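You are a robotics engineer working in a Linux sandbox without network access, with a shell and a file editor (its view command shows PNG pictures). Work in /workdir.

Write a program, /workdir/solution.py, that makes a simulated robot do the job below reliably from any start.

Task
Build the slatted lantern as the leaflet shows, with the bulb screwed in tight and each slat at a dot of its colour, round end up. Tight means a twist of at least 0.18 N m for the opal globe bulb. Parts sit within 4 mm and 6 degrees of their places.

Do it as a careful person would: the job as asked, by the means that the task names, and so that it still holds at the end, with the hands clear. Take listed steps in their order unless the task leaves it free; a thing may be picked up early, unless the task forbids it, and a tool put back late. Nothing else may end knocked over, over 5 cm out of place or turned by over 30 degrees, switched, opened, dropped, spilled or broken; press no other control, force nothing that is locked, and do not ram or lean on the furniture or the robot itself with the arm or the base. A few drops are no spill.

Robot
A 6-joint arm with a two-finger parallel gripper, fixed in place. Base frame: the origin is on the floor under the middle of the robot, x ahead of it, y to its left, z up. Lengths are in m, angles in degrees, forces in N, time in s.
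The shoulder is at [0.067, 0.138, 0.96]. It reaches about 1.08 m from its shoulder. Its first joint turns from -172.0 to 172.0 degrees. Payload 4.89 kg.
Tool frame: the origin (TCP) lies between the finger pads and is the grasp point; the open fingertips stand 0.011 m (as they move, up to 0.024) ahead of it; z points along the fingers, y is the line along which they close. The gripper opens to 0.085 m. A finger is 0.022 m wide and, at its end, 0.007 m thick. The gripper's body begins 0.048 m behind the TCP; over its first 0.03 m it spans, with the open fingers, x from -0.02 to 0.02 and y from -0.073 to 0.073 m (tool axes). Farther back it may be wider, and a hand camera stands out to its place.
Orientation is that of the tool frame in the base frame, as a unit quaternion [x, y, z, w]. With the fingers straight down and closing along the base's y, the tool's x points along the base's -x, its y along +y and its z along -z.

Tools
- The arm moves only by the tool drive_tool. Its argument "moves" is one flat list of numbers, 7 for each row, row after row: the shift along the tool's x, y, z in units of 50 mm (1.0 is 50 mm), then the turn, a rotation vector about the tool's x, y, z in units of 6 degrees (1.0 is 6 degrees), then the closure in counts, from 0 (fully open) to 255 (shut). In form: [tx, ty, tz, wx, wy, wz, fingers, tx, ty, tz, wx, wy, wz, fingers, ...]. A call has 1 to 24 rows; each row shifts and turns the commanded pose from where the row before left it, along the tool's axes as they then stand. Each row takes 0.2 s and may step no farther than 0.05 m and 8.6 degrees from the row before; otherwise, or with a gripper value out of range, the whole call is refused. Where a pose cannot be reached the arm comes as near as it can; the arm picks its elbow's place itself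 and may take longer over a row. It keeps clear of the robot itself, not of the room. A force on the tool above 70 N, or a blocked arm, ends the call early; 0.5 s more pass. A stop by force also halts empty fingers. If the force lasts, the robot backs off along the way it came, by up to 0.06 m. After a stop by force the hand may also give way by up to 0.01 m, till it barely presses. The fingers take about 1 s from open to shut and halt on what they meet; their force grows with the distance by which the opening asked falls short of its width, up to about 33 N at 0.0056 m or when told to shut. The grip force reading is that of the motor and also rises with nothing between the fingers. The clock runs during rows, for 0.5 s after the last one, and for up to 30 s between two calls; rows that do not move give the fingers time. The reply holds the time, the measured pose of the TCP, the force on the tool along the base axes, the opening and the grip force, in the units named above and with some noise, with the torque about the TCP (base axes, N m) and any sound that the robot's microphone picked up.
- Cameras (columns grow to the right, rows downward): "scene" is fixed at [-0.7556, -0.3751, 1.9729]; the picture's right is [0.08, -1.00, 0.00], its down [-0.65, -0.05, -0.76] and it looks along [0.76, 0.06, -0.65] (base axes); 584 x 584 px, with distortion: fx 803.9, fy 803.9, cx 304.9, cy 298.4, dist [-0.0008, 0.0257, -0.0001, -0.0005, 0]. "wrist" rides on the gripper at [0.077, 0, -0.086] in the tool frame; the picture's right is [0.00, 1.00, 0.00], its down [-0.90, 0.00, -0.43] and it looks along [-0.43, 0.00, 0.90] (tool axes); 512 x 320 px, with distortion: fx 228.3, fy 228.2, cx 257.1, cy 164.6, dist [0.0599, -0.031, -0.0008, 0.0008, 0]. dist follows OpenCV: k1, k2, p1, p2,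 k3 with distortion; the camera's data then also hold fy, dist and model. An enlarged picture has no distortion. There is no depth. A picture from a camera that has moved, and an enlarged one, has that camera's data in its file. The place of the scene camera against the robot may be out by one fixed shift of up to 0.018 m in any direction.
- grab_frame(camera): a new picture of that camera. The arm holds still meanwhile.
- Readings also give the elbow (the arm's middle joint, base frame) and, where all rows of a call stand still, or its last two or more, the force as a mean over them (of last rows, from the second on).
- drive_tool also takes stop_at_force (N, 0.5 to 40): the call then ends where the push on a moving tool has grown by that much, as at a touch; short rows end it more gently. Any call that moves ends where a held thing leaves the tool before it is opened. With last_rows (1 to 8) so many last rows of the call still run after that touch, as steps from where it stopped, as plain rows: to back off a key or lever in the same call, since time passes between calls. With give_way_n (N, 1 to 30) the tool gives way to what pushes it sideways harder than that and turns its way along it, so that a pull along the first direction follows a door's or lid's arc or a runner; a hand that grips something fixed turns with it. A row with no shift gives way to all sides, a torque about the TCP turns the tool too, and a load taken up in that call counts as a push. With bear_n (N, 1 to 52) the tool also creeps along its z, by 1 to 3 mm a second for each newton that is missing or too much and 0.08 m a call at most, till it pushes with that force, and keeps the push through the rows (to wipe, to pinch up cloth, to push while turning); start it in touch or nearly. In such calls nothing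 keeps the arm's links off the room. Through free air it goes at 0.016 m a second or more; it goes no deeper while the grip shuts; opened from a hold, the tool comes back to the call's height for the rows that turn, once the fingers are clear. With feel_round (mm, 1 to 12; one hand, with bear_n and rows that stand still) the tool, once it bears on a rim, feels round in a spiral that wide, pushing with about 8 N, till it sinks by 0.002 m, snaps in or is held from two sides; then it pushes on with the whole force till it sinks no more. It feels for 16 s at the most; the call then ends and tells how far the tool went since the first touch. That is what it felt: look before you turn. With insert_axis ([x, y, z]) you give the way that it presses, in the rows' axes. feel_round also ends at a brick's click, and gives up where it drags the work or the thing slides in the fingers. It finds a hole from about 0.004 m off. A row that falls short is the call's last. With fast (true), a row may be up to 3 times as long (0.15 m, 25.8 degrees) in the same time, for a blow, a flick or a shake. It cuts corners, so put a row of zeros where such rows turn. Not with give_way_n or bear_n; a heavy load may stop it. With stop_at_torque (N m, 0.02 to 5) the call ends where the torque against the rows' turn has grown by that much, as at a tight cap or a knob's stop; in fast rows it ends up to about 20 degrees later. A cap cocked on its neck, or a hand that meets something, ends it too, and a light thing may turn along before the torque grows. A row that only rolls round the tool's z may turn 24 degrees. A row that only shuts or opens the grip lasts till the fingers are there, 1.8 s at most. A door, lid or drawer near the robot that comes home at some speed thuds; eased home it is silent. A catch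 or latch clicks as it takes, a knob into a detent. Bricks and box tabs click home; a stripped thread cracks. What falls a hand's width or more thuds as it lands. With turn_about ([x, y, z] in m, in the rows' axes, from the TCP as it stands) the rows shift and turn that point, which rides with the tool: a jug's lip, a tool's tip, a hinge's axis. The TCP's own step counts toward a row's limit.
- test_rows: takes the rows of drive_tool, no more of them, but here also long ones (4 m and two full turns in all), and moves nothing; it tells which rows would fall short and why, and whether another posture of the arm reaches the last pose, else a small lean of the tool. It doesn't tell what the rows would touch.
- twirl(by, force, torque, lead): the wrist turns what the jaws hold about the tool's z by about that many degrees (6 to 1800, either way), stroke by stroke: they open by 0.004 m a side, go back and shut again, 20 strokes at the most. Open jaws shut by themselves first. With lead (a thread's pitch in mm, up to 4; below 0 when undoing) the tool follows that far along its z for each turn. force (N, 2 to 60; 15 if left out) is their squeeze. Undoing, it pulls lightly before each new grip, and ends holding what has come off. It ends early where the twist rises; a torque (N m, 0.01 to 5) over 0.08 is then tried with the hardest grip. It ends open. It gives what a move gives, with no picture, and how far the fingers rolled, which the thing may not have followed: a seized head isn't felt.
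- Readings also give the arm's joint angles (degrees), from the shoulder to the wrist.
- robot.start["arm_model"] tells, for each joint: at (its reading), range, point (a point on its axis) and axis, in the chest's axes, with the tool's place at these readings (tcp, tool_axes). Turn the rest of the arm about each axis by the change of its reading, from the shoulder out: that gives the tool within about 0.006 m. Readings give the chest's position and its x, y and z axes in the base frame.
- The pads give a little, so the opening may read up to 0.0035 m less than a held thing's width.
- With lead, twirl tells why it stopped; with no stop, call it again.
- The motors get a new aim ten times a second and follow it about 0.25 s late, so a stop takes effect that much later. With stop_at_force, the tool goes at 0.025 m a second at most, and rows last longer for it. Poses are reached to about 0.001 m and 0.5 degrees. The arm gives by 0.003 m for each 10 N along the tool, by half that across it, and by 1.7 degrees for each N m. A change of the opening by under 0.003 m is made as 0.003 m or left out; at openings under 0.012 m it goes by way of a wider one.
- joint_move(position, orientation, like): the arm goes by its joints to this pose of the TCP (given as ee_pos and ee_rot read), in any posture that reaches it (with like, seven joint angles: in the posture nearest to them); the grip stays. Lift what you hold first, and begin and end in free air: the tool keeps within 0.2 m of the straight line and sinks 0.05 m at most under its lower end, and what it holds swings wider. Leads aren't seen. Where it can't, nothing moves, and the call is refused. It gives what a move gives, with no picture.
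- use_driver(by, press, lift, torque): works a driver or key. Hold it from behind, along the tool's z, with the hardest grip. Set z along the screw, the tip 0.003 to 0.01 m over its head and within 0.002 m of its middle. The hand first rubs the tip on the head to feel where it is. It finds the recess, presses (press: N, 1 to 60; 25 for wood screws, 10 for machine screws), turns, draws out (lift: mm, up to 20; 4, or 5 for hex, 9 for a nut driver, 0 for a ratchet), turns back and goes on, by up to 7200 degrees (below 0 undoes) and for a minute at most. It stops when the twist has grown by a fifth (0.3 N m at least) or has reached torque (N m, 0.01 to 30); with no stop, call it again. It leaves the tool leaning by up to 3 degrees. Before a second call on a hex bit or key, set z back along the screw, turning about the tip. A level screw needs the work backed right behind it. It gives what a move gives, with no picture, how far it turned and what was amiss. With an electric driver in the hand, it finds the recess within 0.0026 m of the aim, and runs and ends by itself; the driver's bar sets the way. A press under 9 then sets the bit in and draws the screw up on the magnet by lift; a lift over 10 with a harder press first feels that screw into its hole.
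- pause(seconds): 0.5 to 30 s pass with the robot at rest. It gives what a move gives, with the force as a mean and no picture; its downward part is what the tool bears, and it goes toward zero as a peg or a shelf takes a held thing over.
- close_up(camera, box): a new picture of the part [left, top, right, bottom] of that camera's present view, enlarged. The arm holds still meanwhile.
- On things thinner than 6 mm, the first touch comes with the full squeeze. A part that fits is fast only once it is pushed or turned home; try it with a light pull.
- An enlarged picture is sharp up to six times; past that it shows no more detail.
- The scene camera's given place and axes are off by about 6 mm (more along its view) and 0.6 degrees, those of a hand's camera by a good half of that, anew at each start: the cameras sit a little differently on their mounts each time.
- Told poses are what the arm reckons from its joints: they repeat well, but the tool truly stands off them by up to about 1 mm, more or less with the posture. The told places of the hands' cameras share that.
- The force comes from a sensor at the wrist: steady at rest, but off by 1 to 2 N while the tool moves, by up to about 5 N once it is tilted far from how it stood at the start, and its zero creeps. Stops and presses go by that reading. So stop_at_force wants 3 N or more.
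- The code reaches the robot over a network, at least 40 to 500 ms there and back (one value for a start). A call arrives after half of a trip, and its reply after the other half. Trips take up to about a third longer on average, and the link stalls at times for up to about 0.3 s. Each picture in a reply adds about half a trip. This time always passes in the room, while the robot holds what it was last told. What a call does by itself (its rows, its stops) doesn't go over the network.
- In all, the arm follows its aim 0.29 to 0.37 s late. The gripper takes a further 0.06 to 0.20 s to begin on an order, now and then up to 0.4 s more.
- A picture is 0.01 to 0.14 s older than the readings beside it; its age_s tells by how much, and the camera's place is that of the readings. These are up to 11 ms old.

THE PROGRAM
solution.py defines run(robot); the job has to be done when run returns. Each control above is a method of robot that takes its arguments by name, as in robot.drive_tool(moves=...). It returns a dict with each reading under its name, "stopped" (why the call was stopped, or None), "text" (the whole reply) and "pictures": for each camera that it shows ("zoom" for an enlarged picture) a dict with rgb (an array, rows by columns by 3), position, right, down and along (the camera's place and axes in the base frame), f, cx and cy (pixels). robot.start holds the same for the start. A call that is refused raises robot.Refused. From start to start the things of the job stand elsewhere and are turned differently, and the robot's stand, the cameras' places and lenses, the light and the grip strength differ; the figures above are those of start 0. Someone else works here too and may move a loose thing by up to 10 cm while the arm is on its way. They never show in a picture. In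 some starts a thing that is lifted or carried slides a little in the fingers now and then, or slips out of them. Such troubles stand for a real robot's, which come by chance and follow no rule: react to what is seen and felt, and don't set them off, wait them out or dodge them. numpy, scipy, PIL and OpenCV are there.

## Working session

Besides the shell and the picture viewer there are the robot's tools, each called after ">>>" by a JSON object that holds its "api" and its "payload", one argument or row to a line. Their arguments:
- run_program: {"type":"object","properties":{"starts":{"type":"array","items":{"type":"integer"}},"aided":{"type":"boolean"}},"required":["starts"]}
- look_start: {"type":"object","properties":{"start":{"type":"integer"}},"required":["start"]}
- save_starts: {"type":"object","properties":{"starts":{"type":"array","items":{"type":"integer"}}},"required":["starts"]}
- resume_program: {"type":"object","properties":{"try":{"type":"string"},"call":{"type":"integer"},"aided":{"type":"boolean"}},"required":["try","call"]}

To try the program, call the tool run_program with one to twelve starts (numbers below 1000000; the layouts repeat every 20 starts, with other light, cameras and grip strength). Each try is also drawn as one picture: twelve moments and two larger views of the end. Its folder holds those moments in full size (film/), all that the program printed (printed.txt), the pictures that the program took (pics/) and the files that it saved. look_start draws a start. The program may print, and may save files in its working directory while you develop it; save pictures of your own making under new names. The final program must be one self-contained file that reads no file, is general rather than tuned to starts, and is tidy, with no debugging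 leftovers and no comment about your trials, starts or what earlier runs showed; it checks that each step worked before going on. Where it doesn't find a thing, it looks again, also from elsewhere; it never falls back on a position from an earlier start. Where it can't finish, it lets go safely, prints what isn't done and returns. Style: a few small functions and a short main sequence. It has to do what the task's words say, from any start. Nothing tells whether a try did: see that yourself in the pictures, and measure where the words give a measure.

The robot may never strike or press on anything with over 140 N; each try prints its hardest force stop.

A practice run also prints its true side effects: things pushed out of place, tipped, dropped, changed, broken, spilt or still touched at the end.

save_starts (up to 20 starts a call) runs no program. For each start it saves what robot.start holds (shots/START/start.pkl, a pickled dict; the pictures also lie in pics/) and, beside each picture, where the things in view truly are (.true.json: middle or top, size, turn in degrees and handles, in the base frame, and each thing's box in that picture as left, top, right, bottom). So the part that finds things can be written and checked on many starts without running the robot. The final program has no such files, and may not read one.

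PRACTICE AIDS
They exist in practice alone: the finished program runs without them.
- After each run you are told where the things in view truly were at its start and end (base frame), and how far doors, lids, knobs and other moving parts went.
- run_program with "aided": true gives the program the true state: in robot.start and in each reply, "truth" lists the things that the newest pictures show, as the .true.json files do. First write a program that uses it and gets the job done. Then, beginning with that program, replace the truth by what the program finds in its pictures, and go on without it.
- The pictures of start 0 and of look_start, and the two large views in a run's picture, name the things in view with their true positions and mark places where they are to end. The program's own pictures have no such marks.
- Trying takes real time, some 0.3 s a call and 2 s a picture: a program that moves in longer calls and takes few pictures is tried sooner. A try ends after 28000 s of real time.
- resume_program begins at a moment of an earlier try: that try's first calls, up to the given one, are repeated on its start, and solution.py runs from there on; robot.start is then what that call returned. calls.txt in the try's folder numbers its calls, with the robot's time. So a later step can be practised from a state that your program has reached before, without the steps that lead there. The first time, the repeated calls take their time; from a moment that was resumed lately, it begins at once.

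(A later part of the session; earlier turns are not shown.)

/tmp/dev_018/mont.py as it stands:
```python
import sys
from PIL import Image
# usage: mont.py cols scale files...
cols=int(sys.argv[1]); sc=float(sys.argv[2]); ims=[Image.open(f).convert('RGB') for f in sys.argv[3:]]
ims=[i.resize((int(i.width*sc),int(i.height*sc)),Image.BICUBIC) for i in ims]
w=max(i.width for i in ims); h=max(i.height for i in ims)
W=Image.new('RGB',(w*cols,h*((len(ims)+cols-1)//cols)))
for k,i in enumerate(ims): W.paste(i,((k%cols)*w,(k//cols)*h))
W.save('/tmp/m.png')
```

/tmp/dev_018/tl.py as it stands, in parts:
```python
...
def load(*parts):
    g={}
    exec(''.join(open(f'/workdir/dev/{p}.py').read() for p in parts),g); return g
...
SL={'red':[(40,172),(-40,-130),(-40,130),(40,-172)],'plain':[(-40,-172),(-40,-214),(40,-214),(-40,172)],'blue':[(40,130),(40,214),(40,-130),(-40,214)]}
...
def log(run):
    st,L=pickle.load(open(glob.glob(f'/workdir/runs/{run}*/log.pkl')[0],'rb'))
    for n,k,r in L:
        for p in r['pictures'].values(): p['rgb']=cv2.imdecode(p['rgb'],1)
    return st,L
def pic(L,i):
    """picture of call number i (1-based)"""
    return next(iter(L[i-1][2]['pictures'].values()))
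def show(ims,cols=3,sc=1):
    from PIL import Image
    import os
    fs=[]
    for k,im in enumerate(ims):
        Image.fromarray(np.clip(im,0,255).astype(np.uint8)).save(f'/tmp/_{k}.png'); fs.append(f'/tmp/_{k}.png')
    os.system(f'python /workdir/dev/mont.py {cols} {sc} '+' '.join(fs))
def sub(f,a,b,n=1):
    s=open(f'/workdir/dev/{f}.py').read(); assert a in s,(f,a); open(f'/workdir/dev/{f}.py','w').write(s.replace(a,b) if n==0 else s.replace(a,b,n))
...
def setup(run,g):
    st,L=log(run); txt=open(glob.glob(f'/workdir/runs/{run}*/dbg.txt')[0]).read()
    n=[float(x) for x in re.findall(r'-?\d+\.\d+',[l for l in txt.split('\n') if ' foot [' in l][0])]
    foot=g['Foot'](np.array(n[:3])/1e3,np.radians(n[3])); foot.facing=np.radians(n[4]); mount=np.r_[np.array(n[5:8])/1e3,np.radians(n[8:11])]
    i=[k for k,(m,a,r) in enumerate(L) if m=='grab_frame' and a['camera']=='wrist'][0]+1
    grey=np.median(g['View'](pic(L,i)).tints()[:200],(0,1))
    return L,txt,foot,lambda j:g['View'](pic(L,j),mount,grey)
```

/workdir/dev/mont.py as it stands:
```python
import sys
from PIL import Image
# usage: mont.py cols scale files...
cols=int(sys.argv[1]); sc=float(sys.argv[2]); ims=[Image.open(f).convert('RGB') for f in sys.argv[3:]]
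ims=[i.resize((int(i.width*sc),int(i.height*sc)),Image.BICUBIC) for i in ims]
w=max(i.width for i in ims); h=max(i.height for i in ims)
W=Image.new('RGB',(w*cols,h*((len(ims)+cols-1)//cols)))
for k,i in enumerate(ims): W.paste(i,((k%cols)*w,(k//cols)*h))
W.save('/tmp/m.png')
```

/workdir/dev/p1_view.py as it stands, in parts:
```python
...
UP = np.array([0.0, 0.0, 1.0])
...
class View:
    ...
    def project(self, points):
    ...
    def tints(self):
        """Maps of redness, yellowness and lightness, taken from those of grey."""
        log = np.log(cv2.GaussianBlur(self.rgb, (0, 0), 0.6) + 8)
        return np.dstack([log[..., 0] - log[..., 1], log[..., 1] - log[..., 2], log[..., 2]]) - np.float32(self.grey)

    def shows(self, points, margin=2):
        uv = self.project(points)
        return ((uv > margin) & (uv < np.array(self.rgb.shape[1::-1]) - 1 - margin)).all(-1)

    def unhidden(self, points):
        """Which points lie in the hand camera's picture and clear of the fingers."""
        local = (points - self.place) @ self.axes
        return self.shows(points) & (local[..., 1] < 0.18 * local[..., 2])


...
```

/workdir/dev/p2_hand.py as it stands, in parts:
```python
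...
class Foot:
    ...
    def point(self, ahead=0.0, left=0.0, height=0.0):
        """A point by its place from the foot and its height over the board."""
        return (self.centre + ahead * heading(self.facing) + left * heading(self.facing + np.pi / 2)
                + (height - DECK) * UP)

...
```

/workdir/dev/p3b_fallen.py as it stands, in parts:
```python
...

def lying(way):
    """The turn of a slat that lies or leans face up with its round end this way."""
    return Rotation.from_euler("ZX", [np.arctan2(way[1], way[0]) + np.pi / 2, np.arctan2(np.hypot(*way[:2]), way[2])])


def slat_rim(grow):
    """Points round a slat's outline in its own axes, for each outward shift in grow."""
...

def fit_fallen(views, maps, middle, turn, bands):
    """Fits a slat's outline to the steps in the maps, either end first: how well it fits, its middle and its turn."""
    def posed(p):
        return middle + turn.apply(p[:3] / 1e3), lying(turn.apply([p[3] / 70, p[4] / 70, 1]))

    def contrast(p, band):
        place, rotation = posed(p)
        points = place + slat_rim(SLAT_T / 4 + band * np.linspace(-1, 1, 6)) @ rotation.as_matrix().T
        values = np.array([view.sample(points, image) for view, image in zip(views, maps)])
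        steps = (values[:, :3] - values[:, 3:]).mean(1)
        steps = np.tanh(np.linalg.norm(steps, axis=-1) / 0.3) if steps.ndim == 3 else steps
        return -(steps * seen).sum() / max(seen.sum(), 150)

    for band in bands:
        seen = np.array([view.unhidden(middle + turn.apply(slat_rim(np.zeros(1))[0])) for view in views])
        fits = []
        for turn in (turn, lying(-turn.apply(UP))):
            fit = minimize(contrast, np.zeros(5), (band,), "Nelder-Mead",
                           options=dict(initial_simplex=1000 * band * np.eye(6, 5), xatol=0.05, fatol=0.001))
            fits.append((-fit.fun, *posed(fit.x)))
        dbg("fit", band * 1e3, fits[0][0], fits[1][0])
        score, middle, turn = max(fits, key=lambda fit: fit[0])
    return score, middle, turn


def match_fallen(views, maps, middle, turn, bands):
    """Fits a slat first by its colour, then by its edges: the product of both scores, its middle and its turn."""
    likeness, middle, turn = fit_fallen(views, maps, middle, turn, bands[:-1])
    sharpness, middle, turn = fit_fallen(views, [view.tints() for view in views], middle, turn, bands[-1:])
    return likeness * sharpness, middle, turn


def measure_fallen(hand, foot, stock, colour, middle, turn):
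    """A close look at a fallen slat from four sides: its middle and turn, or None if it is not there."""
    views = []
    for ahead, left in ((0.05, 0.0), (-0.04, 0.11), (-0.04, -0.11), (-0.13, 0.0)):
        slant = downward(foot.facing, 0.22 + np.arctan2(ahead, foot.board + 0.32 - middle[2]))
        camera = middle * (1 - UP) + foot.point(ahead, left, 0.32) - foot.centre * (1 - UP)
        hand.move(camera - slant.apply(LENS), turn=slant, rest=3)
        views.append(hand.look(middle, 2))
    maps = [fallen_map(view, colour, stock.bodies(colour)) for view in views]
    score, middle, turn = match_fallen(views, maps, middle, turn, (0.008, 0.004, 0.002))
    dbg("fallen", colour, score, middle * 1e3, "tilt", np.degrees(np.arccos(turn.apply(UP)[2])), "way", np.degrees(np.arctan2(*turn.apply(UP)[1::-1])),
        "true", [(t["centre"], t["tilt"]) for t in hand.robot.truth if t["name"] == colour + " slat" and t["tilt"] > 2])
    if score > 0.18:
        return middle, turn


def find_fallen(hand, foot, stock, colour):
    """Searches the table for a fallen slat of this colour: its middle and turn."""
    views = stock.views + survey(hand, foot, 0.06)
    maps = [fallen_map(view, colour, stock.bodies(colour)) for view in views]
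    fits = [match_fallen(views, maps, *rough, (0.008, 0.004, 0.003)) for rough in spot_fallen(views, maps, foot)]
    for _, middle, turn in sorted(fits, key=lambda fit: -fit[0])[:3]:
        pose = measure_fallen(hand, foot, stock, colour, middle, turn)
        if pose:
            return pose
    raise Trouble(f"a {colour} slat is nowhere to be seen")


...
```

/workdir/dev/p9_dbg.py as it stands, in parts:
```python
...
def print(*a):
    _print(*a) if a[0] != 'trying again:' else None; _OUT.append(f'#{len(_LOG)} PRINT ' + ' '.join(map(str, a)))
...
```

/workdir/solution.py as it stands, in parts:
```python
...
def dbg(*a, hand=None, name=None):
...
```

```bash
cd /workdir/runs; grep -E 'set True \[[^ ]+ [^ ]+ 1[0-9]\.' */dbg.txt | cut -c1-220; cat ../dev/x_round.py; grep -E 'gripped|LOST|hover|set ' 019_start15/dbg.txt | cut -c1-200 | head -40
```

```text
016_start1/dbg.txt:#42 set True [0.83 1.16 11.18] | w 33.3 p [590.40 -404.80 870.50] TRUE opal globe bulb inhand [0.94 -1.21 19.49] tilt 5 yaw -135.0
016_start4/dbg.txt:#42 set True [0.20 0.88 13.37] | w 33.3 p [483.90 -369.80 871.80] TRUE opal globe bulb inhand [0.51 -0.95 18.79] tilt 5 yaw -135.0


def run(robot):
    hand = Hand(robot)
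    foot = find_foot(hand)
    dbg("foot", foot.centre * 1e3, np.degrees(foot.angle), np.degrees(foot.facing), hand.mount[:3] * 1e3, np.degrees(hand.mount[3:]))
    robot.close_up(camera="scene", box=[0, 0, 584, 584])
    for part in (BULB, LID, TUBE):
        try:
            pick_round(hand, foot, part)
            home = hand.aim - 0.04 * UP
            for k in range(7):
                hand.travel(foot.point(height=0.27), downward(foot.facing), foot.board + 0.27)
                dbg("hover", hand=hand, name=part.name)
                hand.travel(home + 0.03 * UP, downward(foot.facing), foot.board + 0.27)
                hand.feel(home - 0.002 * UP, 5, step=0.005)
                hand.grip(min(part.width + 0.025, OPEN))
                if k == 6:
                    break
                hand.go(hand.aim + 0.06 * UP)
                hand.feel(home, 5, step=0.005)
                hand.grip(part.squeeze)
                dbg("gripped", hand=hand, name=part.name)
                hand.go(hand.aim + 0.04 * UP, step=0.01, rest=0)
        except Trouble as t:
            dbg("LOST", t, hand=hand, name=part.name)
        hand.grip(OPEN)
        hand.move(hand.at_height(foot.board + 0.25))
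        hand.look()
#37 gripped | w 33.5 p [890.40 -62.00 810.60] TRUE opal globe bulb inhand [-0.47 -1.01 19.60] tilt 1 yaw -135.0
#40 hover | w 33.3 p [695.80 -298.20 1028.90] TRUE opal globe bulb inhand [-0.76 -1.86 19.90] tilt 4 yaw -135.0
#48 gripped | w 33.3 p [889.30 -63.20 810.80] TRUE opal globe bulb inhand [-0.97 -0.07 19.80] tilt 0 yaw -135.0
#51 hover | w 33.3 p [694.80 -299.60 1027.60] TRUE opal globe bulb inhand [-0.46 -0.13 19.60] tilt 0 yaw -135.0
#59 gripped | w 33.5 p [889.70 -63.10 809.90] TRUE opal globe bulb inhand [-0.18 0.30 18.90] tilt 0 yaw -135.0
#62 hover | w 33.5 p [695.50 -299.90 1027.20] TRUE opal globe bulb inhand [0.25 -0.41 18.20] tilt 0 yaw -135.0
#70 gripped | w 33.3 p [890.20 -63.30 809.80] TRUE opal globe bulb inhand [0.32 0.09 18.80] tilt 0 yaw -134.0
#73 hover | w 33.3 p [695.10 -299.60 1028.30] TRUE opal globe bulb inhand [-0.25 -0.34 18.30] tilt 0 yaw -134.0
#81 gripped | w 33.5 p [891.00 -62.60 809.80] TRUE opal globe bulb inhand [0.43 -0.99 18.80] tilt 1 yaw -135.0
#84 hover | w 33.5 p [696.00 -299.30 1027.20] TRUE opal globe bulb inhand [0.18 -1.19 18.20] tilt 1 yaw -135.0
#92 gripped | w 33.5 p [890.20 -61.90 810.10] TRUE opal globe bulb inhand [-0.64 -0.92 19.10] tilt 1 yaw -135.0
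#95 hover | w 33.3 p [695.80 -298.70 1027.40] TRUE opal globe bulb inhand [-1.09 -0.77 17.40] tilt 3 yaw -135.0
#103 gripped | w 33.5 p [890.30 -62.50 809.70] TRUE opal globe bulb inhand [-0.02 -0.57 18.70] tilt 1 yaw -135.0
#106 hover | w 33.3 p [695.80 -298.50 1027.50] TRUE opal globe bulb inhand [-0.55 -1.68 18.49] tilt 6 yaw -135.0
#132 gripped | w 23.5 p [521.30 -553.20 807.00] TRUE lantern lid inhand [0.32 -0.16 25.00] tilt 0 yaw -135.0
#135 hover | w 23.5 p [695.30 -298.90 1028.20] TRUE lantern lid inhand [0.10 -0.38 25.20] tilt 0 yaw -135.0
#143 gripped | w 23.5 p [520.40 -552.00 807.50] TRUE lantern lid inhand [-1.17 -0.38 25.50] tilt 0 yaw -135.0
#147 hover | w 23.5 p [694.20 -298.20 1029.60] TRUE lantern lid inhand [-1.17 -0.10 25.60] tilt 0 yaw -135.0
#155 gripped | w 23.5 p [520.80 -552.80 806.60] TRUE lantern lid inhand [-0.27 -0.11 24.60] tilt 0 yaw -135.0
#158 hover | w 23.5 p [694.90 -299.10 1028.30] TRUE lantern lid inhand [0.01 0.03 24.30] tilt 0 yaw -135.0
#166 gripped | w 23.5 p [519.90 -552.10 806.90] TRUE lantern lid inhand [-2.11 -0.68 24.90] tilt 0 yaw -135.0
#170 hover | w 23.5 p [694.60 -297.60 1028.60] TRUE lantern lid inhand [-2.00 -0.05 24.60] tilt 0 yaw -135.0
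#178 gripped | w 23.5 p [520.40 -551.50 807.20] TRUE lantern lid inhand [-2.87 -0.71 25.20] tilt 0 yaw -135.0
#181 hover | w 23.5 p [694.20 -298.30 1029.20] TRUE lantern lid inhand [-2.47 -0.05 25.20] tilt 0 yaw -135.0
#189 gripped | w 23.5 p [521.40 -552.10 806.70] TRUE lantern lid inhand [-2.45 -0.28 24.70] tilt 0 yaw -135.0
#192 hover | w 23.5 p [695.00 -297.90 1028.00] TRUE lantern lid inhand [-2.87 -0.14 25.00] tilt 0 yaw -135.0
#200 gripped | w 23.5 p [520.40 -552.50 806.50] TRUE lantern lid inhand [-3.52 0.03 24.51] tilt 0 yaw -135.0
#203 hover | w 23.5 p [693.90 -298.00 1028.70] TRUE lantern lid inhand [-3.51 -0.68 24.71] tilt 0 yaw -135.0
#229 gripped | w 56.5 p [413.80 -455.50 849.00] TRUE diffuser tube inhand [1.07 -0.27 40.00] tilt 0 yaw -135.0
#232 LOST the hand did not arrive (stopped in row 7: the held thing left the tool; the commanded pose is now the measured one) | w 52.5 p [496.70 -408.90 1028.70] TRUE diffuser tube inhand [78.06 -9.8
```

```bash
cd /workdir/runs; grep -E -A4 'hover.*bulb.*tilt ([4-9]|1[0-9])' */dbg.txt | grep -v '^019' | grep -v STOP | cut -c1-200; grep -n "feel(seat" 016_start1/solution.py 017*/solution.py | head -3; sed -n 1,12p 016_start1/dbg.txt | cut -c1-150; ls | tr '\n' ' '
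```

```text
016_start1/dbg.txt:#39 hover | w 33.3 p [589.60 -406.00 899.90] TRUE opal globe bulb inhand [1.21 -1.16 19.89] tilt 5 yaw -135.0
016_start1/dbg.txt-#42 set True [0.83 1.16 11.18] | w 33.3 p [590.40 -404.80 870.50] TRUE opal globe bulb inhand [0.94 -1.21 19.49] tilt 5 yaw -135.0
016_start1/dbg.txt-#43 PRINT not done: the bulb did not go into its seat
016_start1/dbg.txt-#43 end | w 33.3 p [590.40 -404.80 870.50] TRUE lantern foot inhand [0.52 -2.16 78.49] tilt 0 yaw -135.0
--
016_start4/dbg.txt:#39 hover | w 33.3 p [483.20 -370.30 899.00] TRUE opal globe bulb inhand [1.03 -0.71 20.00] tilt 5 yaw -135.0
016_start4/dbg.txt-#42 set True [0.20 0.88 13.37] | w 33.3 p [483.90 -369.80 871.80] TRUE opal globe bulb inhand [0.51 -0.95 18.79] tilt 5 yaw -135.0
016_start4/dbg.txt-#43 PRINT not done: the bulb did not go into its seat
016_start4/dbg.txt-#43 end | w 33.3 p [483.90 -369.80 871.80] TRUE lantern foot inhand [-0.16 -2.21 80.78] tilt 0 yaw -135.0
--
017_start1/dbg.txt:#40 hover | w 33.3 p [589.50 -405.10 899.90] TRUE opal globe bulb inhand [1.09 -0.97 20.90] tilt 5 yaw -135.0
017_start1/dbg.txt-#43 set True [0.12 0.00 0.70] | w 33.7 p [589.70 -406.00 860.10] TRUE opal globe bulb inhand [1.22 0.16 20.10] tilt 0 yaw -135.0
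017_start1/dbg.txt-#45 twirl 526.00 [589.50 -406.70 858.40]
--
017_start10/dbg.txt:#40 hover | w 33.6 p [553.40 -369.70 898.50] TRUE opal globe bulb inhand [0.08 -0.46 18.50] tilt 4 yaw -135.0
017_start10/dbg.txt-#43 set True [-0.23 -0.59 -1.20] | w 33.6 p [553.50 -370.90 857.10] TRUE opal globe bulb inhand [0.31 -0.44 18.10] tilt 0 yaw -135.0
017_start10/dbg.txt-#45 twirl 527.00 [554.20 -371.00 855.10]
--
017_start11/dbg.txt:#40 hover | w 33.3 p [589.60 -335.40 898.60] TRUE opal globe bulb inhand [0.71 -1.56 18.60] tilt 6 yaw -135.0
017_start11/dbg.txt-#44 set False [-0.91 -0.54 -1.44] | w 33.7 p [589.50 -335.80 856.60] TRUE opal globe bulb inhand [0.93 0.24 17.60] tilt 0 yaw -135.0
017_start11/dbg.txt-#45 PRINT not done: the bulb did not go into its seat
017_start11/dbg.txt-#45 end | w 33.7 p [589.50 -335.80 856.60] TRUE lantern foot inhand [0.97 0.33 65.60] tilt 0 yaw -135.0
--
017_start7/dbg.txt:#40 hover | w 33.2 p [555.40 -300.80 898.00] TRUE opal globe bulb inhand [2.25 -1.17 18.00] tilt 6 yaw -135.0
017_start7/dbg.txt-#43 set True [0.79 -0.34 -2.06] | w 33.6 p [555.60 -301.30 856.40] TRUE opal globe bulb inhand [2.06 -0.29 17.40] tilt 0 yaw -135.0
017_start7/dbg.txt-#45 twirl 537.00 [554.90 -300.90 853.20]
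--
--
--
016_start1/solution.py:534:    touched = hand.feel(seat - 0.004 * UP, 5)
017_start1/solution.py:530:    touched = hand.feel(seat - 0.005 * UP, 12 if part is BULB else 5)
017_start10/solution.py:530:    touched = hand.feel(seat - 0.005 * UP, 12 if part is BULB else 5)
#17 foot [589.57 -405.96 787.32] 14.95 -45.05 [-0.41 -3.11 -4.47] [0.21 0.27 0.05]
#32 round bulb 0.93 [785.63 -170.17 806.32] 18.19 0.16
#35 gripped | w 33.7 p [785.30 -169.80 811.40] TRUE opal globe bulb inhand [1.56 -0.38 20.39] tilt 1 yaw -135.0
#39 hover | w 33.3 p [589.60 -406.00 899.90] TRUE opal globe bulb inhand [1.21 -1.16 19.89] tilt 5 yaw -135.0
#42 STOP stopped in row 18: the force on the tool changed b
#42 set True [0.83 1.16 11.18] | w 33.3 p [590.40 -404.80 870.50] TRUE opal globe bulb inhand [0.94 -1.21 19.49] tilt 5 yaw -135.0
#43 PRINT not done: the bulb did not go into its seat
#43 end | w 33.3 p [590.40 -404.80 870.50] TRUE lantern foot inhand [0.52 -2.16 78.49] tilt 0 yaw -135.0
002_start1 003_start1 004_start1 005_start1 006_start1 007_start4 008_start4 009_start4 010_start4 011_start4 012_start0 012_start15 012_start16 012_start3 012_start6 012_start8 013_start15 014_start3 015_start3 016_start0 016_start1 016_start2 016_start4 016_start5 016_start6 017_start1 017_start10 017_start11 017_start12 017_start13 017_start15 017_start4 017_start7 017_start8 017_start9 018_start1 018_start10 018_start13 018_start15 018_start4 019_start1 019_start10 019_start13 019_start15 020_start0 020_start13 020_start15 020_start2 020_start3 020_start5 021_start0 021_start2 021_start3 022_start0 022_start2 022_start3 022_start5 022_start6 022_start8 023_start6 024_start6 025_start6 026_start0 026_start2 026_start3 026_start5 026_start6 026_start7 
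```

```bash
cd /workdir/dev; cat > /tmp/a.py <<'E'
from tl import *
st,L=log('016_start1')
ims=[]
for i,(n,k,r) in enumerate(L[:46]):
    if r['pictures'] and i>30 and n=='close_up': print(i+1,n); ims.append(pic(L,i+1)['rgb'])
st,L=log('026_start0')
for i,(n,k,r) in enumerate(L[:52]):
    if r['pictures'] and (i>30 or i==16) and n=='close_up': print(i+1,n); ims.append(pic(L,i+1)['rgb'])
show(ims,3,.8)
E
/tmp/py /tmp/a.py
```

```text
32 close_up
33 close_up
42 close_up
49 close_up
51 close_up
```

View /tmp/m.png

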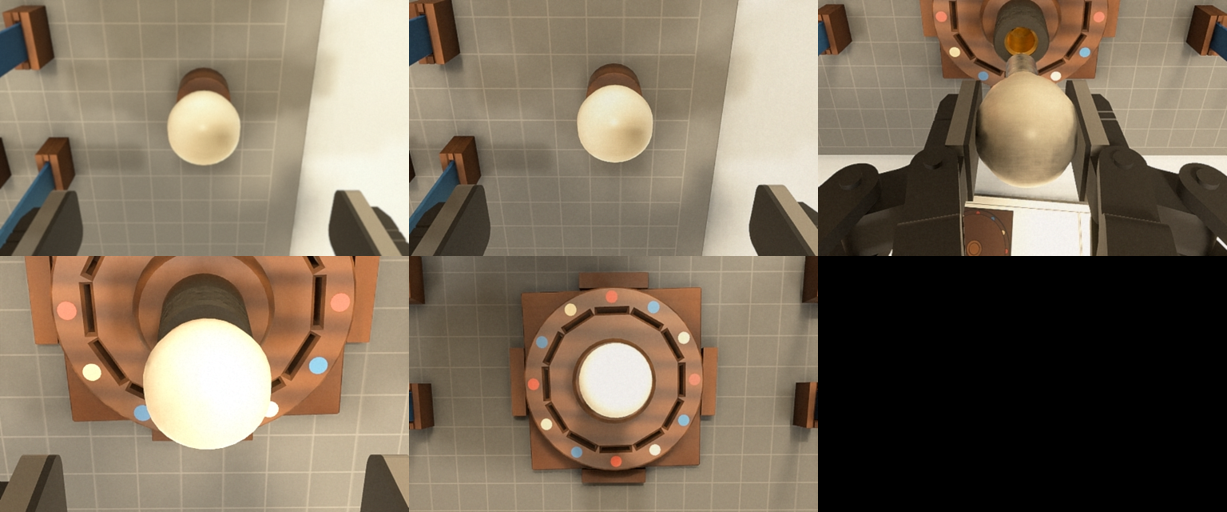

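```bash
cd /workdir/dev; cat > /tmp/a.py <<'E'
from tl import *
g=load('p1_view','p2_hand','p3_find','p3b_fallen'); UP=g['UP']
L,txt,foot,view=setup('026_start6',g)
vs=[view(i) for i in (617,619,621,623,625,627)]
ims=[]
for name,p,r in (('tube',np.array([.3433,-.4552,foot.board]),.023),('bulb',np.array([.8208,-.0628,foot.board]),.014)):
  for v in vs:
    if v.unhidden(p) and v.shows(p,25):
        x,y=v.project(p); im=cv2.resize(cv2.getRectSubPix(v.rgb,(60,60),(float(x),float(y))),None,fx=5,fy=5,interpolation=cv2.INTER_CUBIC)
        for h,c in ((0,(0,255,0)),(.01,(0,0,255)),(.02,(255,0,255))):
            for q in v.project(g['ring_points'](p+h*UP,0,r)): cv2.circle(im,tuple(int(a) for a in (q-[x,y]+30)*5),2,c,-1)
        ims.append(im)
show(ims,4,1)
E
/tmp/py /tmp/a.py
```

```text
(no output)
```

View /tmp/m.png

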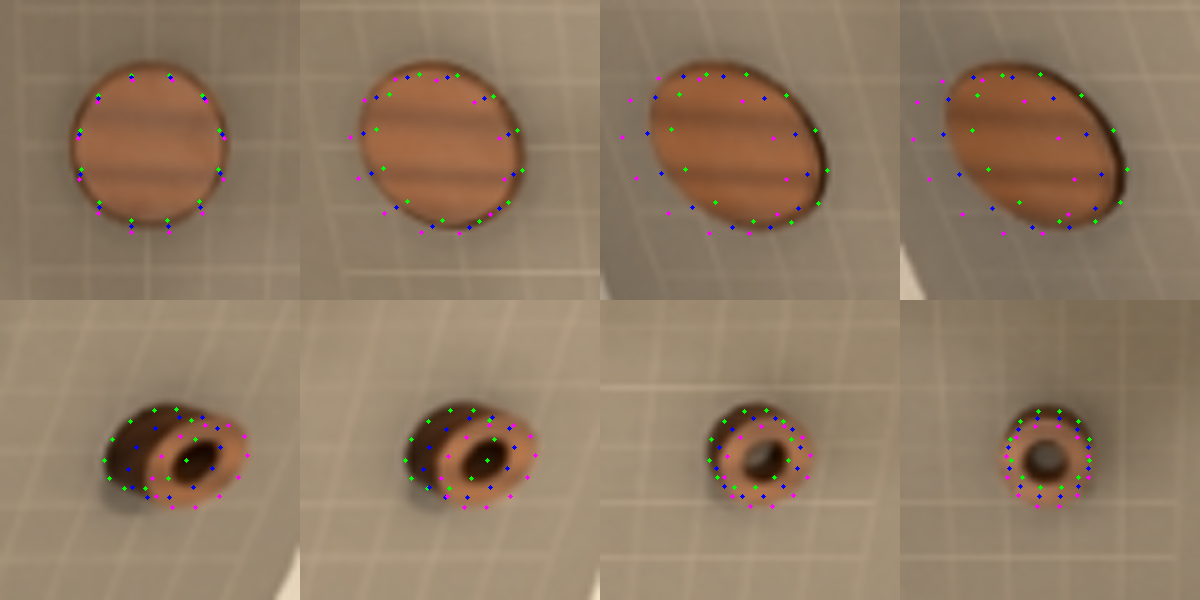

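```bash
cd /workdir/dev; cat > /tmp/a.py <<'E'
from tl import *
import os
for f in sorted(glob.glob('/workdir/runs/0*/dbg.txt')):
    t=open(f).read(); m=re.search(r' foot \[(\S+) (\S+)',t)
    if not m: continue
    F=np.array([float(m[1]),float(m[2]),0]); out=[]
    for name,e in (('bulb',(-30,304)),('tube',(-90,-310)),('lid',(55,-304))):
        m=re.search(r'round %s (\S+) \[(\S+) (\S+)'%name,t)
        if m:
            d=np.array([float(m[2]),float(m[3]),0])-F; d=np.array([d@U,d@V])-e
            if np.linalg.norm(d)>6: out.append((name,m[1],d.round()))
    if out: print(f.split('/')[3],out)
E
/tmp/py /tmp/a.py; cat > /tmp/a.py <<'E'
from tl import *
g=load('p1_view','p2_hand','p3_find','p3b_fallen'); UP=g['UP']; g['dbg']=lambda *a,**k:None
for run in ['026_start0','026_start2','026_start3','026_start5','026_start7','022_start8','020_start13','020_start15','018_start1','018_start4','018_start10','017_start9','017_start11','017_start12']:
    L,txt,foot,view=setup(run,g)
    idx=[k+1 for k,(m,a,r) in enumerate(L) if m=='grab_frame' and a['camera']=='wrist'][1:7]
    vs=[view(i) for i in idx]; out=[]
    for part in (g['BULB'],g['TUBE'],g['LID']):
        places=g['level_grid'](foot.point(height=part.ready),.45,.0015); apart=np.linalg.norm((places-foot.centre)[...,:2],axis=-1)>.09
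        s=g['spot_round'](vs,part,places,.0015)*apart; b=places.reshape(-1,3)[s.argmax()]
        out.append('%.2f/%.2f'%(s.max(),(s*(np.linalg.norm(places-b,axis=-1)>.06)).max()))
    sl=g['spot_slats'](vs,foot)
    bad=[(c,np.round([(t-foot.centre)@U*1e3+25,(t-foot.centre)@V*1e3])) for c,t in sl if min(np.hypot(u-25-(t-foot.centre)@U*1e3,v-(t-foot.centre)@V*1e3) for u,v in SL[c])>6]
    print(run,out,len(sl),bad)
E
/tmp/py /tmp/a.py
```

```text
020_start3 [('lid', '0.21', array([22., 24.]))]
026_start6 [('lid', '0.23', array([ 7., 37.]))]
026_start0 ['0.75/0.61', '0.83/0.35', '0.90/0.34'] 13 [('plain', array([-23.,  96.]))]
026_start2 ['0.73/0.61', '0.83/0.35', '0.89/0.31'] 14 [('plain', array([ -56., -293.])), ('plain', array([-22.,  98.]))]
026_start3 ['0.71/0.62', '0.87/0.35', '0.87/0.35'] 13 [('plain', array([ -57., -294.]))]
026_start5 ['0.74/0.60', '0.84/0.36', '0.89/0.37'] 12 []
026_start7 ['0.78/0.59', '0.84/0.35', '0.90/0.38'] 13 [('plain', array([ -57., -294.]))]
022_start8 ['0.73/0.60', '0.84/0.34', '0.89/0.36'] 13 [('plain', array([-23.,  99.]))]
020_start13 ['0.73/0.61', '0.82/0.35', '0.90/0.37'] 13 [('plain', array([155., 187.]))]
020_start15 ['0.73/0.61', '0.83/0.36', '0.89/0.34'] 12 []
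018_start1 ['0.72/0.61', '0.83/0.36', '0.88/0.34'] 12 []
018_start4 ['0.75/0.62', '0.86/0.36', '0.88/0.34'] 12 []
018_start10 ['0.73/0.61', '0.82/0.34', '0.89/0.36'] 14 [('plain', array([-22.,  98.])), ('plain', array([-23., -99.]))]
017_start9 ['0.73/0.61', '0.88/0.38', '0.87/0.37'] 13 [('plain', array([ -58., -296.]))]
017_start11 ['0.74/0.60', '0.87/0.35', '0.89/0.34'] 13 [('plain', array([ -58., -296.]))]
017_start12 ['0.72/0.60', '0.83/0.34', '0.89/0.32'] 12 []
```

```bash
cd /workdir/dev; cat > /tmp/a.py <<'E'
from tl import *
g=load('p1_view','p2_hand','p3_find','p3b_fallen'); UP=g['UP']; g['dbg']=lambda *a,**k:None
for run in ['026_start0','026_start2','026_start3','022_start8','020_start13','018_start10','017_start9']:
    L,txt,foot,view=setup(run,g)
    idx=[k+1 for k,(m,a,r) in enumerate(L) if m=='grab_frame' and a['camera']=='wrist'][1:7]
    vs=[view(i) for i in idx]; out=[]
    for band in ((.014,.024),(.013,.025),(.012,.027),(.016,.022)):
        part=g['BULB']._replace(band=band)
        places=g['level_grid'](foot.point(height=part.ready),.45,.0015); apart=np.linalg.norm((places-foot.centre)[...,:2],axis=-1)>.09
        s=g['spot_round'](vs,part,places,.0015)*apart; b=places.reshape(-1,3)[s.argmax()]
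        s2=s*(np.linalg.norm(places-b,axis=-1)>.06); c=places.reshape(-1,3)[s2.argmax()]-foot.centre
        out.append('%.2f/%.2f @%d,%d'%(s.max(),s2.max(),c@U*1e3+25,c@V*1e3))
    sl=g['spot_slats'](vs,foot)
    print(run,out,[int(min(np.hypot(u-25-(t-foot.centre)@U*1e3,v-(t-foot.centre)@V*1e3) for u,v in SL[c])) for c,t in sl if c=='plain'])
E
/tmp/py /tmp/a.py
```

```text
026_start0 ['0.75/0.61 @-153,252', '0.78/0.65 @-153,252', '0.80/0.70 @-153,-173', '0.67/0.49 @-153,254'] [0, 4, 2, 2, 77]
026_start2 ['0.73/0.61 @-154,253', '0.77/0.65 @-153,252', '0.78/0.69 @-152,-172', '0.66/0.49 @-153,254'] [4, 3, 0, 5, 80, 76]
026_start3 ['0.71/0.62 @-155,250', '0.75/0.66 @-154,249', '0.76/0.70 @-154,249', '0.65/0.50 @-154,251'] [2, 4, 1, 2, 81]
022_start8 ['0.73/0.60 @-154,253', '0.76/0.63 @-153,-188', '0.78/0.68 @-152,-191', '0.64/0.49 @-153,254'] [0, 4, 4, 5, 74]
020_start13 ['0.73/0.61 @-154,253', '0.77/0.65 @-154,253', '0.79/0.69 @-154,251', '0.64/0.47 @-154,253'] [4, 0, 4, 5, 195]
018_start10 ['0.73/0.61 @-153,248', '0.76/0.65 @-152,247', '0.78/0.70 @-153,-173', '0.64/0.49 @-152,249'] [2, 4, 1, 5, 76, 74]
017_start9 ['0.73/0.61 @-154,-194', '0.76/0.64 @-154,255', '0.77/0.71 @-159,252', '0.67/0.49 @-153,-193'] [4, 2, 4, 5, 83]
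```

```bash
cd /workdir/dev; mkdir -p old; cp p*.py old/; cat > /tmp/e.py <<'E'
from tl import *
# --- fallen slat: roll hypothesis, second pass, reachable views
sub('p3b_fallen','''def lying(way):
    """The turn of a slat that lies or leans face up with its round end this way."""
    return Rotation.from_euler("ZX", [np.arctan2(way[1], way[0]) + np.pi / 2, np.arctan2(np.hypot(*way[:2]), way[2])])
''','''def lying(way, roll=0.0):
    """The turn of a slat that lies or leans with its round end this way, face up unless it is rolled."""
    return Rotation.from_euler("ZXZ", [np.arctan2(way[1], way[0]) + np.pi / 2, np.arctan2(np.hypot(*way[:2]), way[2]), roll])
''')
sub('p3b_fallen','''def fit_fallen(views, maps, middle, turn, bands):
    """Fits a slat's outline to the steps in the maps, either end first: how well it fits, its middle and its turn."""
    def posed(p):
        return middle + turn.apply(p[:3] / 1e3), lying(turn.apply([p[3] / 70, p[4] / 70, 1]))
''','''def fit_fallen(views, maps, middle, turn, roll, bands):
    """Fits a slat's outline to the steps in the maps, either end first: how well it fits, its middle and its turn."""
    def posed(p):
        return middle + turn.apply(p[:3] / 1e3), lying(turn.apply([p[3] / 70, p[4] / 70, 1]), roll)
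''')
sub('p3b_fallen','''    """Fits a slat first by its colour, then by its edges: the product of both scores, its middle and its turn."""
    likeness, middle, turn = fit_fallen(views, maps, middle, turn, bands[:-1])
    sharpness, middle, turn = fit_fallen(views, [view.tints() for view in views], middle, turn, bands[-1:])
    return likeness * sharpness, middle, turn
''','''    """Fits a slat, face up or on edge, by its colour and then by its edges: a score, its middle and its turn."""
    fits = []
    for roll in (0.0, np.pi / 2):
        likeness, *pose = fit_fallen(views, maps, middle, turn, roll, (0.008, 0.004))
        sharpness, *pose = fit_fallen(views, [view.tints() for view in views], *pose, roll, bands)
        fits.append((likeness * sharpness, *pose))
    dbg("rolls", fits[0][0], fits[1][0])
    return max(fits, key=lambda fit: fit[0])
''')
sub('p3b_fallen','(0.008, 0.004, 0.002))','(0.002, 0.0015))')
sub('p3b_fallen','(0.008, 0.004, 0.003))','(0.003,))')
E
/tmp/py /tmp/e.py; cat > /tmp/f3.py <<'E'
from tl import *
g=load('p1_view','p2_hand','p3_find','p3b_fallen'); F=[]; g['dbg']=lambda *a,**k:F.append(a); R=g['Rotation']; UP=g['UP']
ims=[]
for run in sys.argv[1:]:
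  L,txt,foot,view=setup(run,g); last=[]
  for l in txt.split('\n'):
    m=re.match(r'#(\d+) fallen (\w+) (\S+) \[(.*?)\] tilt (\S+) way (\S+) true (.*)',l)
    if not m: continue
    i=int(m[1]); mid=np.array(m[4].split(),float)/1e3; T=eval(m[7])
    if any(np.linalg.norm(mid-x)<.003 for x in last): continue
    last.append(mid)
    t,w=np.radians([float(m[5]),float(m[6])]); way=np.array([np.sin(t)*np.cos(w),np.sin(t)*np.sin(w),np.cos(t)])
    views=[view(k) for k in (i-6,i-4,i-2,i)]; maps=[g['fallen_map'](v,m[2],[]) for v in views]; F.clear(); t0=time.time()
    s,mm,tt=g['match_fallen'](views,maps,mid+[.002,-.002,.003],g['lying'](way),(.002,.0015))
    w2=tt.apply(UP); e=min(((mm-c)*1e3 for c,_ in T),key=np.linalg.norm,default=None)
    print(run,i,m[2],'old',m[3],'new %.2f'%s,'rolls',np.array(F[-1][1:]),'ends',np.array(F[3][2:]),'err',e,'tilt %.0f'%np.degrees(np.arccos(w2[2])),[x[1] for x in T],'flip' if w2@way<0 else '','%.1fs'%(time.time()-t0))
E
/tmp/py /tmp/f3.py 026_start2 026_start5 026_start6 022_start0 022_start2 022_start3 022_start5 022_start6 022_start8
```

```text
026_start2 140 red old 0.46 new 0.44 rolls [0.44 0.07] ends [0.85 0.8 ] err [0.27 0.87 0.86] tilt 78 [77]  1.0s
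026_start2 180 red old 0.85 new 0.83 rolls [0.83 0.12] ends [0.91 0.83] err [0.12 1.27 0.71] tilt 62 [62]  1.4s
026_start2 280 red old 0.82 new 0.80 rolls [0.8  0.09] ends [0.91 0.81] err [0.02 1.18 0.25] tilt 90 [90]  1.1s
026_start2 642 red old 0.86 new 0.83 rolls [0.83 0.1 ] ends [0.91 0.83] err [0.45 1.43 0.22] tilt 63 [63]  1.3s
026_start2 744 plain old 0.34 new 0.36 rolls [0.36 0.09] ends [0.61 0.58] err [-0.36  1.35  0.63] tilt 22 [22]  1.3s
026_start2 943 blue old 0.95 new 0.93 rolls [0.93 0.14] ends [0.94 0.89] err [0.21 0.7  0.22] tilt 87 [87]  1.3s
026_start5 294 plain old 0.04 new 0.04 rolls [0.04 0.02] ends [0.22 0.21] err [-117.27  300.32   23.77] tilt 137 [90]  1.2s
026_start5 302 plain old 0.11 new 0.22 rolls [0.11 0.22] ends [0.39 0.37] err [ 0.63 -1.44 -5.1 ] tilt 89 [90]  1.1s
026_start5 310 plain old 0.02 new 0.02 rolls [0.02 0.02] ends [0.19 0.19] err [-32.05 372.29  69.65] tilt 28 [90] flip 1.4s
026_start5 347 plain old 0.01 new 0.02 rolls [0.01 0.02] ends [0.21 0.21] err [ 68.69 467.53 132.6 ] tilt 37 [90] flip 1.5s
026_start5 355 plain old 0.21 new 0.22 rolls [0.22 0.2 ] ends [0.47 0.45] err [  67.77 -145.73  -24.48] tilt 133 [90]  1.2s
026_start5 457 red old 0.50 new 0.48 rolls [0.48 0.07] ends [0.78 0.72] err [-0.83 -1.41  0.62] tilt 90 [90]  1.1s
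026_start5 500 red old 0.74 new 0.68 rolls [0.68 0.07] ends [0.85 0.87] err [ 0.89 -0.64  0.31] tilt 117 [64]  1.2s
026_start6 304 red old 0.58 new 0.55 rolls [0.55 0.17] ends [0.82 0.8 ] err [0.61 1.04 1.51] tilt 11 [11]  1.0s
026_start6 351 red old 0.72 new 0.69 rolls [0.69 0.11] ends [0.85 0.77] err [0.19 0.72 1.54] tilt 64 [63]  1.2s
022_start3 338 plain old 0.83 new 0.82 rolls [0.82 0.11] ends [0.95 0.88] err [-1.05 -0.21  1.07] tilt 90 [90]  1.1s
022_start3 387 plain old 0.58 new 0.56 rolls [0.56 0.08] ends [0.79 0.7 ] err [-0.53 -0.69  0.11] tilt 59 [59]  0.8s
022_start3 446 plain old 0.59 new 0.57 rolls [0.57 0.1 ] ends [0.79 0.7 ] err [-0.37 -0.72  0.84] tilt 60 [60]  1.0s
022_start3 601 plain old 0.60 new 0.58 rolls [0.58 0.09] ends [0.8  0.71] err [-0.89 -0.82  1.17] tilt 58 [58]  1.2s
022_start3 711 plain old 0.53 new 0.51 rolls [0.51 0.07] ends [0.77 0.69] err [-0.84 -0.89  0.77] tilt 62 [62]  1.2s
022_start3 814 plain old 0.56 new 0.55 rolls [0.55 0.1 ] ends [0.77 0.7 ] err [-1.25 -0.67  1.09] tilt 62 [62]  1.4s
022_start3 881 plain old 0.73 new 0.71 rolls [0.71 0.08] ends [0.89 0.82] err [-0.79 -0.41  1.08] tilt 61 [61]  1.4s
022_start6 465 blue old 0.92 new 0.88 rolls [0.88 0.12] ends [0.9  0.82] err [-0.11  0.51  1.33] tilt 90 [90]  1.4s
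```

```bash
cd /workdir/dev; cat > /tmp/a.py <<'E'
from tl import *
g=load('p1_view','p2_hand','p3_find','p3b_fallen'); g['dbg']=lambda *a,**k:None; UP=g['UP']
L,txt,foot,view=setup('026_start5',g); ims=[]
for i,col,mid,t,w in ((500,'red',[478.95,-678.61,793.35],116.77,29.43),(302,'plain',[611,-612,768],90,-18.8)):
    t,w=np.radians([t,w]); way=np.array([np.sin(t)*np.cos(w),np.sin(t)*np.sin(w),np.cos(t)]); mid=np.array(mid)/1e3
    views=[view(k) for k in (i-6,i-4,i-2,i)]; maps=[g['fallen_map'](v,col,[]) for v in views]
    s,mm,tt=g['match_fallen'](views,maps,mid,g['lying'](way),(.002,.0015))
    print([v.place for v in views])
    for v in (views[0],views[3]):
      for e in (1,-1):
        x,y=v.project(mm+tt.apply([0,0,e*.068])); im=cv2.resize(cv2.getRectSubPix(v.rgb,(60,60),(float(x),float(y))),None,fx=5,fy=5,interpolation=cv2.INTER_CUBIC)
        for q in v.project(mm+tt.apply(g['slat_rim'](np.zeros(1))[0])): cv2.circle(im,tuple(int(a) for a in (q-[x,y]+30)*5),2,(0,255,0),-1)
        ims.append(im)
show(ims,4,1)
E
/tmp/py /tmp/a.py
```

```text
[array([ 0.55, -0.66,  1.09]), array([ 0.55, -0.65,  1.09]), array([ 0.54, -0.66,  1.09]), array([ 0.39, -0.59,  1.08])]
[array([ 0.6 , -0.55,  1.08]), array([ 0.66, -0.52,  1.07]), array([ 0.54, -0.64,  1.07]), array([ 0.52, -0.53,  1.07])]
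```

View /tmp/m.png

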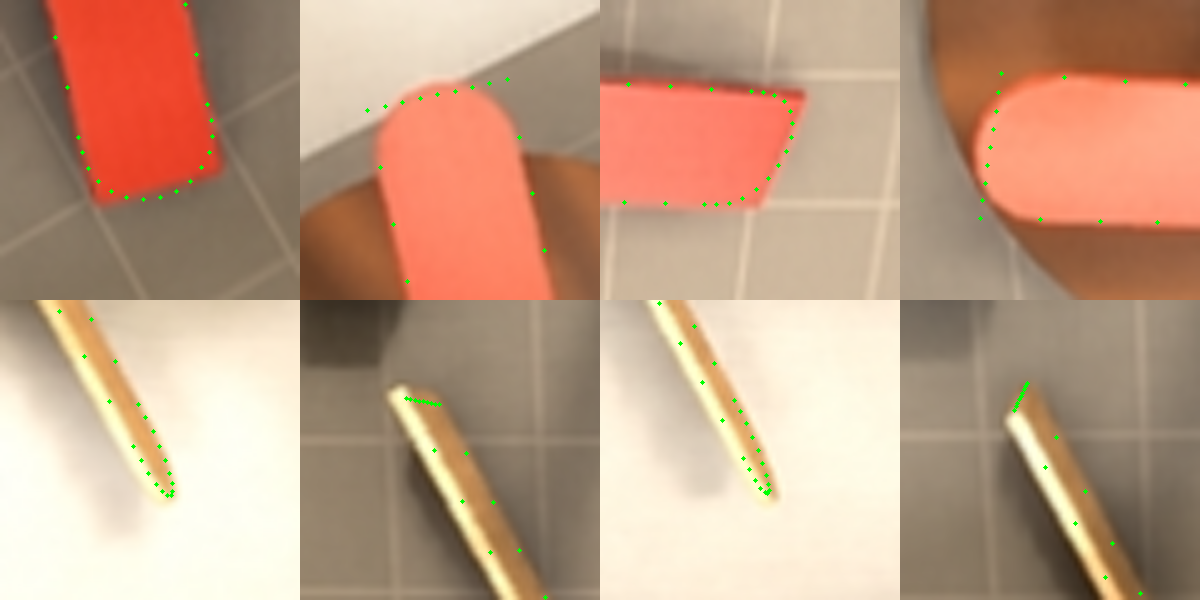

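```bash
cd /workdir/dev; cat > /tmp/e.py <<'E'
from tl import *
sub('p3b_fallen','''        seen = np.array([view.unhidden(middle + turn.apply(slat_rim(np.zeros(1))[0])) for view in views])
        fits = []
        for turn in (turn, lying(-turn.apply(UP))):
''','''        fits = []
        for turn in (turn, lying(-turn.apply(UP))):
            seen = np.array([view.unhidden(middle + turn.apply(slat_rim(np.zeros(1))[0])) for view in views])
''')
E
/tmp/py /tmp/e.py; /tmp/py /tmp/f3.py 026_start2 026_start5 026_start6 | cut -c1-120; cat > /tmp/a.py <<'E'
from tl import *
g=load('p1_view','p2_hand','p3_find','p3b_fallen'); g['dbg']=print; UP=g['UP']
L,txt,foot,view=setup('026_start5',g); ims=[]
for i,col,mid,t,w in ((500,'red',[478.95,-678.61,793.35],116.77,29.43),):
    t,w=np.radians([t,w]); way=np.array([np.sin(t)*np.cos(w),np.sin(t)*np.sin(w),np.cos(t)]); mid=np.array(mid)/1e3
    views=[view(k) for k in (i-6,i-4,i-2,i)]; maps=[g['fallen_map'](v,col,[]) for v in views]
    s,mm,tt=g['match_fallen'](views,maps,mid,g['lying'](way),(.002,.0015,.0015))
    print([v.unhidden(mm+tt.apply(g['slat_rim'](np.zeros(1))[0])).sum() for v in views])
E
/tmp/py /tmp/a.py
```

```text
026_start2 140 red old 0.46 new 0.44 rolls [0.44 0.07] ends [0.85 0.8 ] err [0.27 0.87 0.86] tilt 78 [77]  0.9s
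026_start2 180 red old 0.85 new 0.83 rolls [0.83 0.12] ends [0.91 0.83] err [0.12 1.27 0.71] tilt 62 [62]  0.9s
026_start2 280 red old 0.82 new 0.80 rolls [0.8  0.09] ends [0.91 0.81] err [0.02 1.18 0.25] tilt 90 [90]  0.7s
026_start2 642 red old 0.86 new 0.83 rolls [0.83 0.1 ] ends [0.91 0.83] err [0.45 1.43 0.22] tilt 63 [63]  0.9s
026_start2 744 plain old 0.34 new 0.36 rolls [0.36 0.09] ends [0.61 0.58] err [-0.36  1.35  0.63] tilt 22 [22]  0.8s
026_start2 943 blue old 0.95 new 0.93 rolls [0.93 0.14] ends [0.94 0.89] err [0.21 0.7  0.22] tilt 87 [87]  0.8s
026_start5 294 plain old 0.04 new 0.03 rolls [0.03 0.02] ends [0.21 0.2 ] err [-118.65  299.74   20.07] tilt 134 [90]  1
026_start5 302 plain old 0.11 new 0.22 rolls [0.11 0.22] ends [0.39 0.37] err [ 0.63 -1.44 -5.1 ] tilt 89 [90]  0.8s
026_start5 310 plain old 0.02 new 0.02 rolls [0.02 0.02] ends [0.19 0.19] err [-32.05 372.29  69.65] tilt 28 [90] flip 0
026_start5 347 plain old 0.01 new 0.02 rolls [0.01 0.02] ends [0.2 0.2] err [ 68.48 469.22 134.08] tilt 38 [90] flip 0.9
026_start5 355 plain old 0.21 new 0.30 rolls [0.3 0.2] ends [0.51 0.51] err [  52.54 -163.83  -15.71] tilt 49 [90] flip 
026_start5 457 red old 0.50 new 0.48 rolls [0.48 0.07] ends [0.78 0.72] err [-0.83 -1.41  0.62] tilt 90 [90]  0.8s
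026_start5 500 red old 0.74 new 0.59 rolls [0.59 0.07] ends [0.85 0.78] err [ 0.02 -1.19  0.42] tilt 63 [64] flip 0.9s
026_start6 304 red old 0.58 new 0.55 rolls [0.55 0.17] ends [0.82 0.8 ] err [0.61 1.04 1.51] tilt 11 [11]  1.3s
026_start6 351 red old 0.72 new 0.69 rolls [0.69 0.11] ends [0.85 0.77] err [0.19 0.72 1.54] tilt 64 [63]  1.4s
fit 8.0 0.7507543256205897 0.7463429227788397
fit 4.0 0.6675154889216188 0.6929839435108205
fit 2.0 0.8861806556661292 0.8464038869276403
fit 1.5 0.8494256236565807 0.7840264468269552
fit 1.5 0.8494852863291584 0.7839685939850016
fit 8.0 0.297907962593981 0.23318363757843666
fit 4.0 0.2245393421338952 0.15792654924851687
fit 2.0 0.34142282957671793 0.23995257438497342
fit 1.5 0.31207909122590094 0.1981596033623878
fit 1.5 0.31067657470703125 0.21060760985029506
rolls 0.5886796636747987 0.06975911370112874
[np.int64(42), np.int64(43), np.int64(42), np.int64(62)]
```

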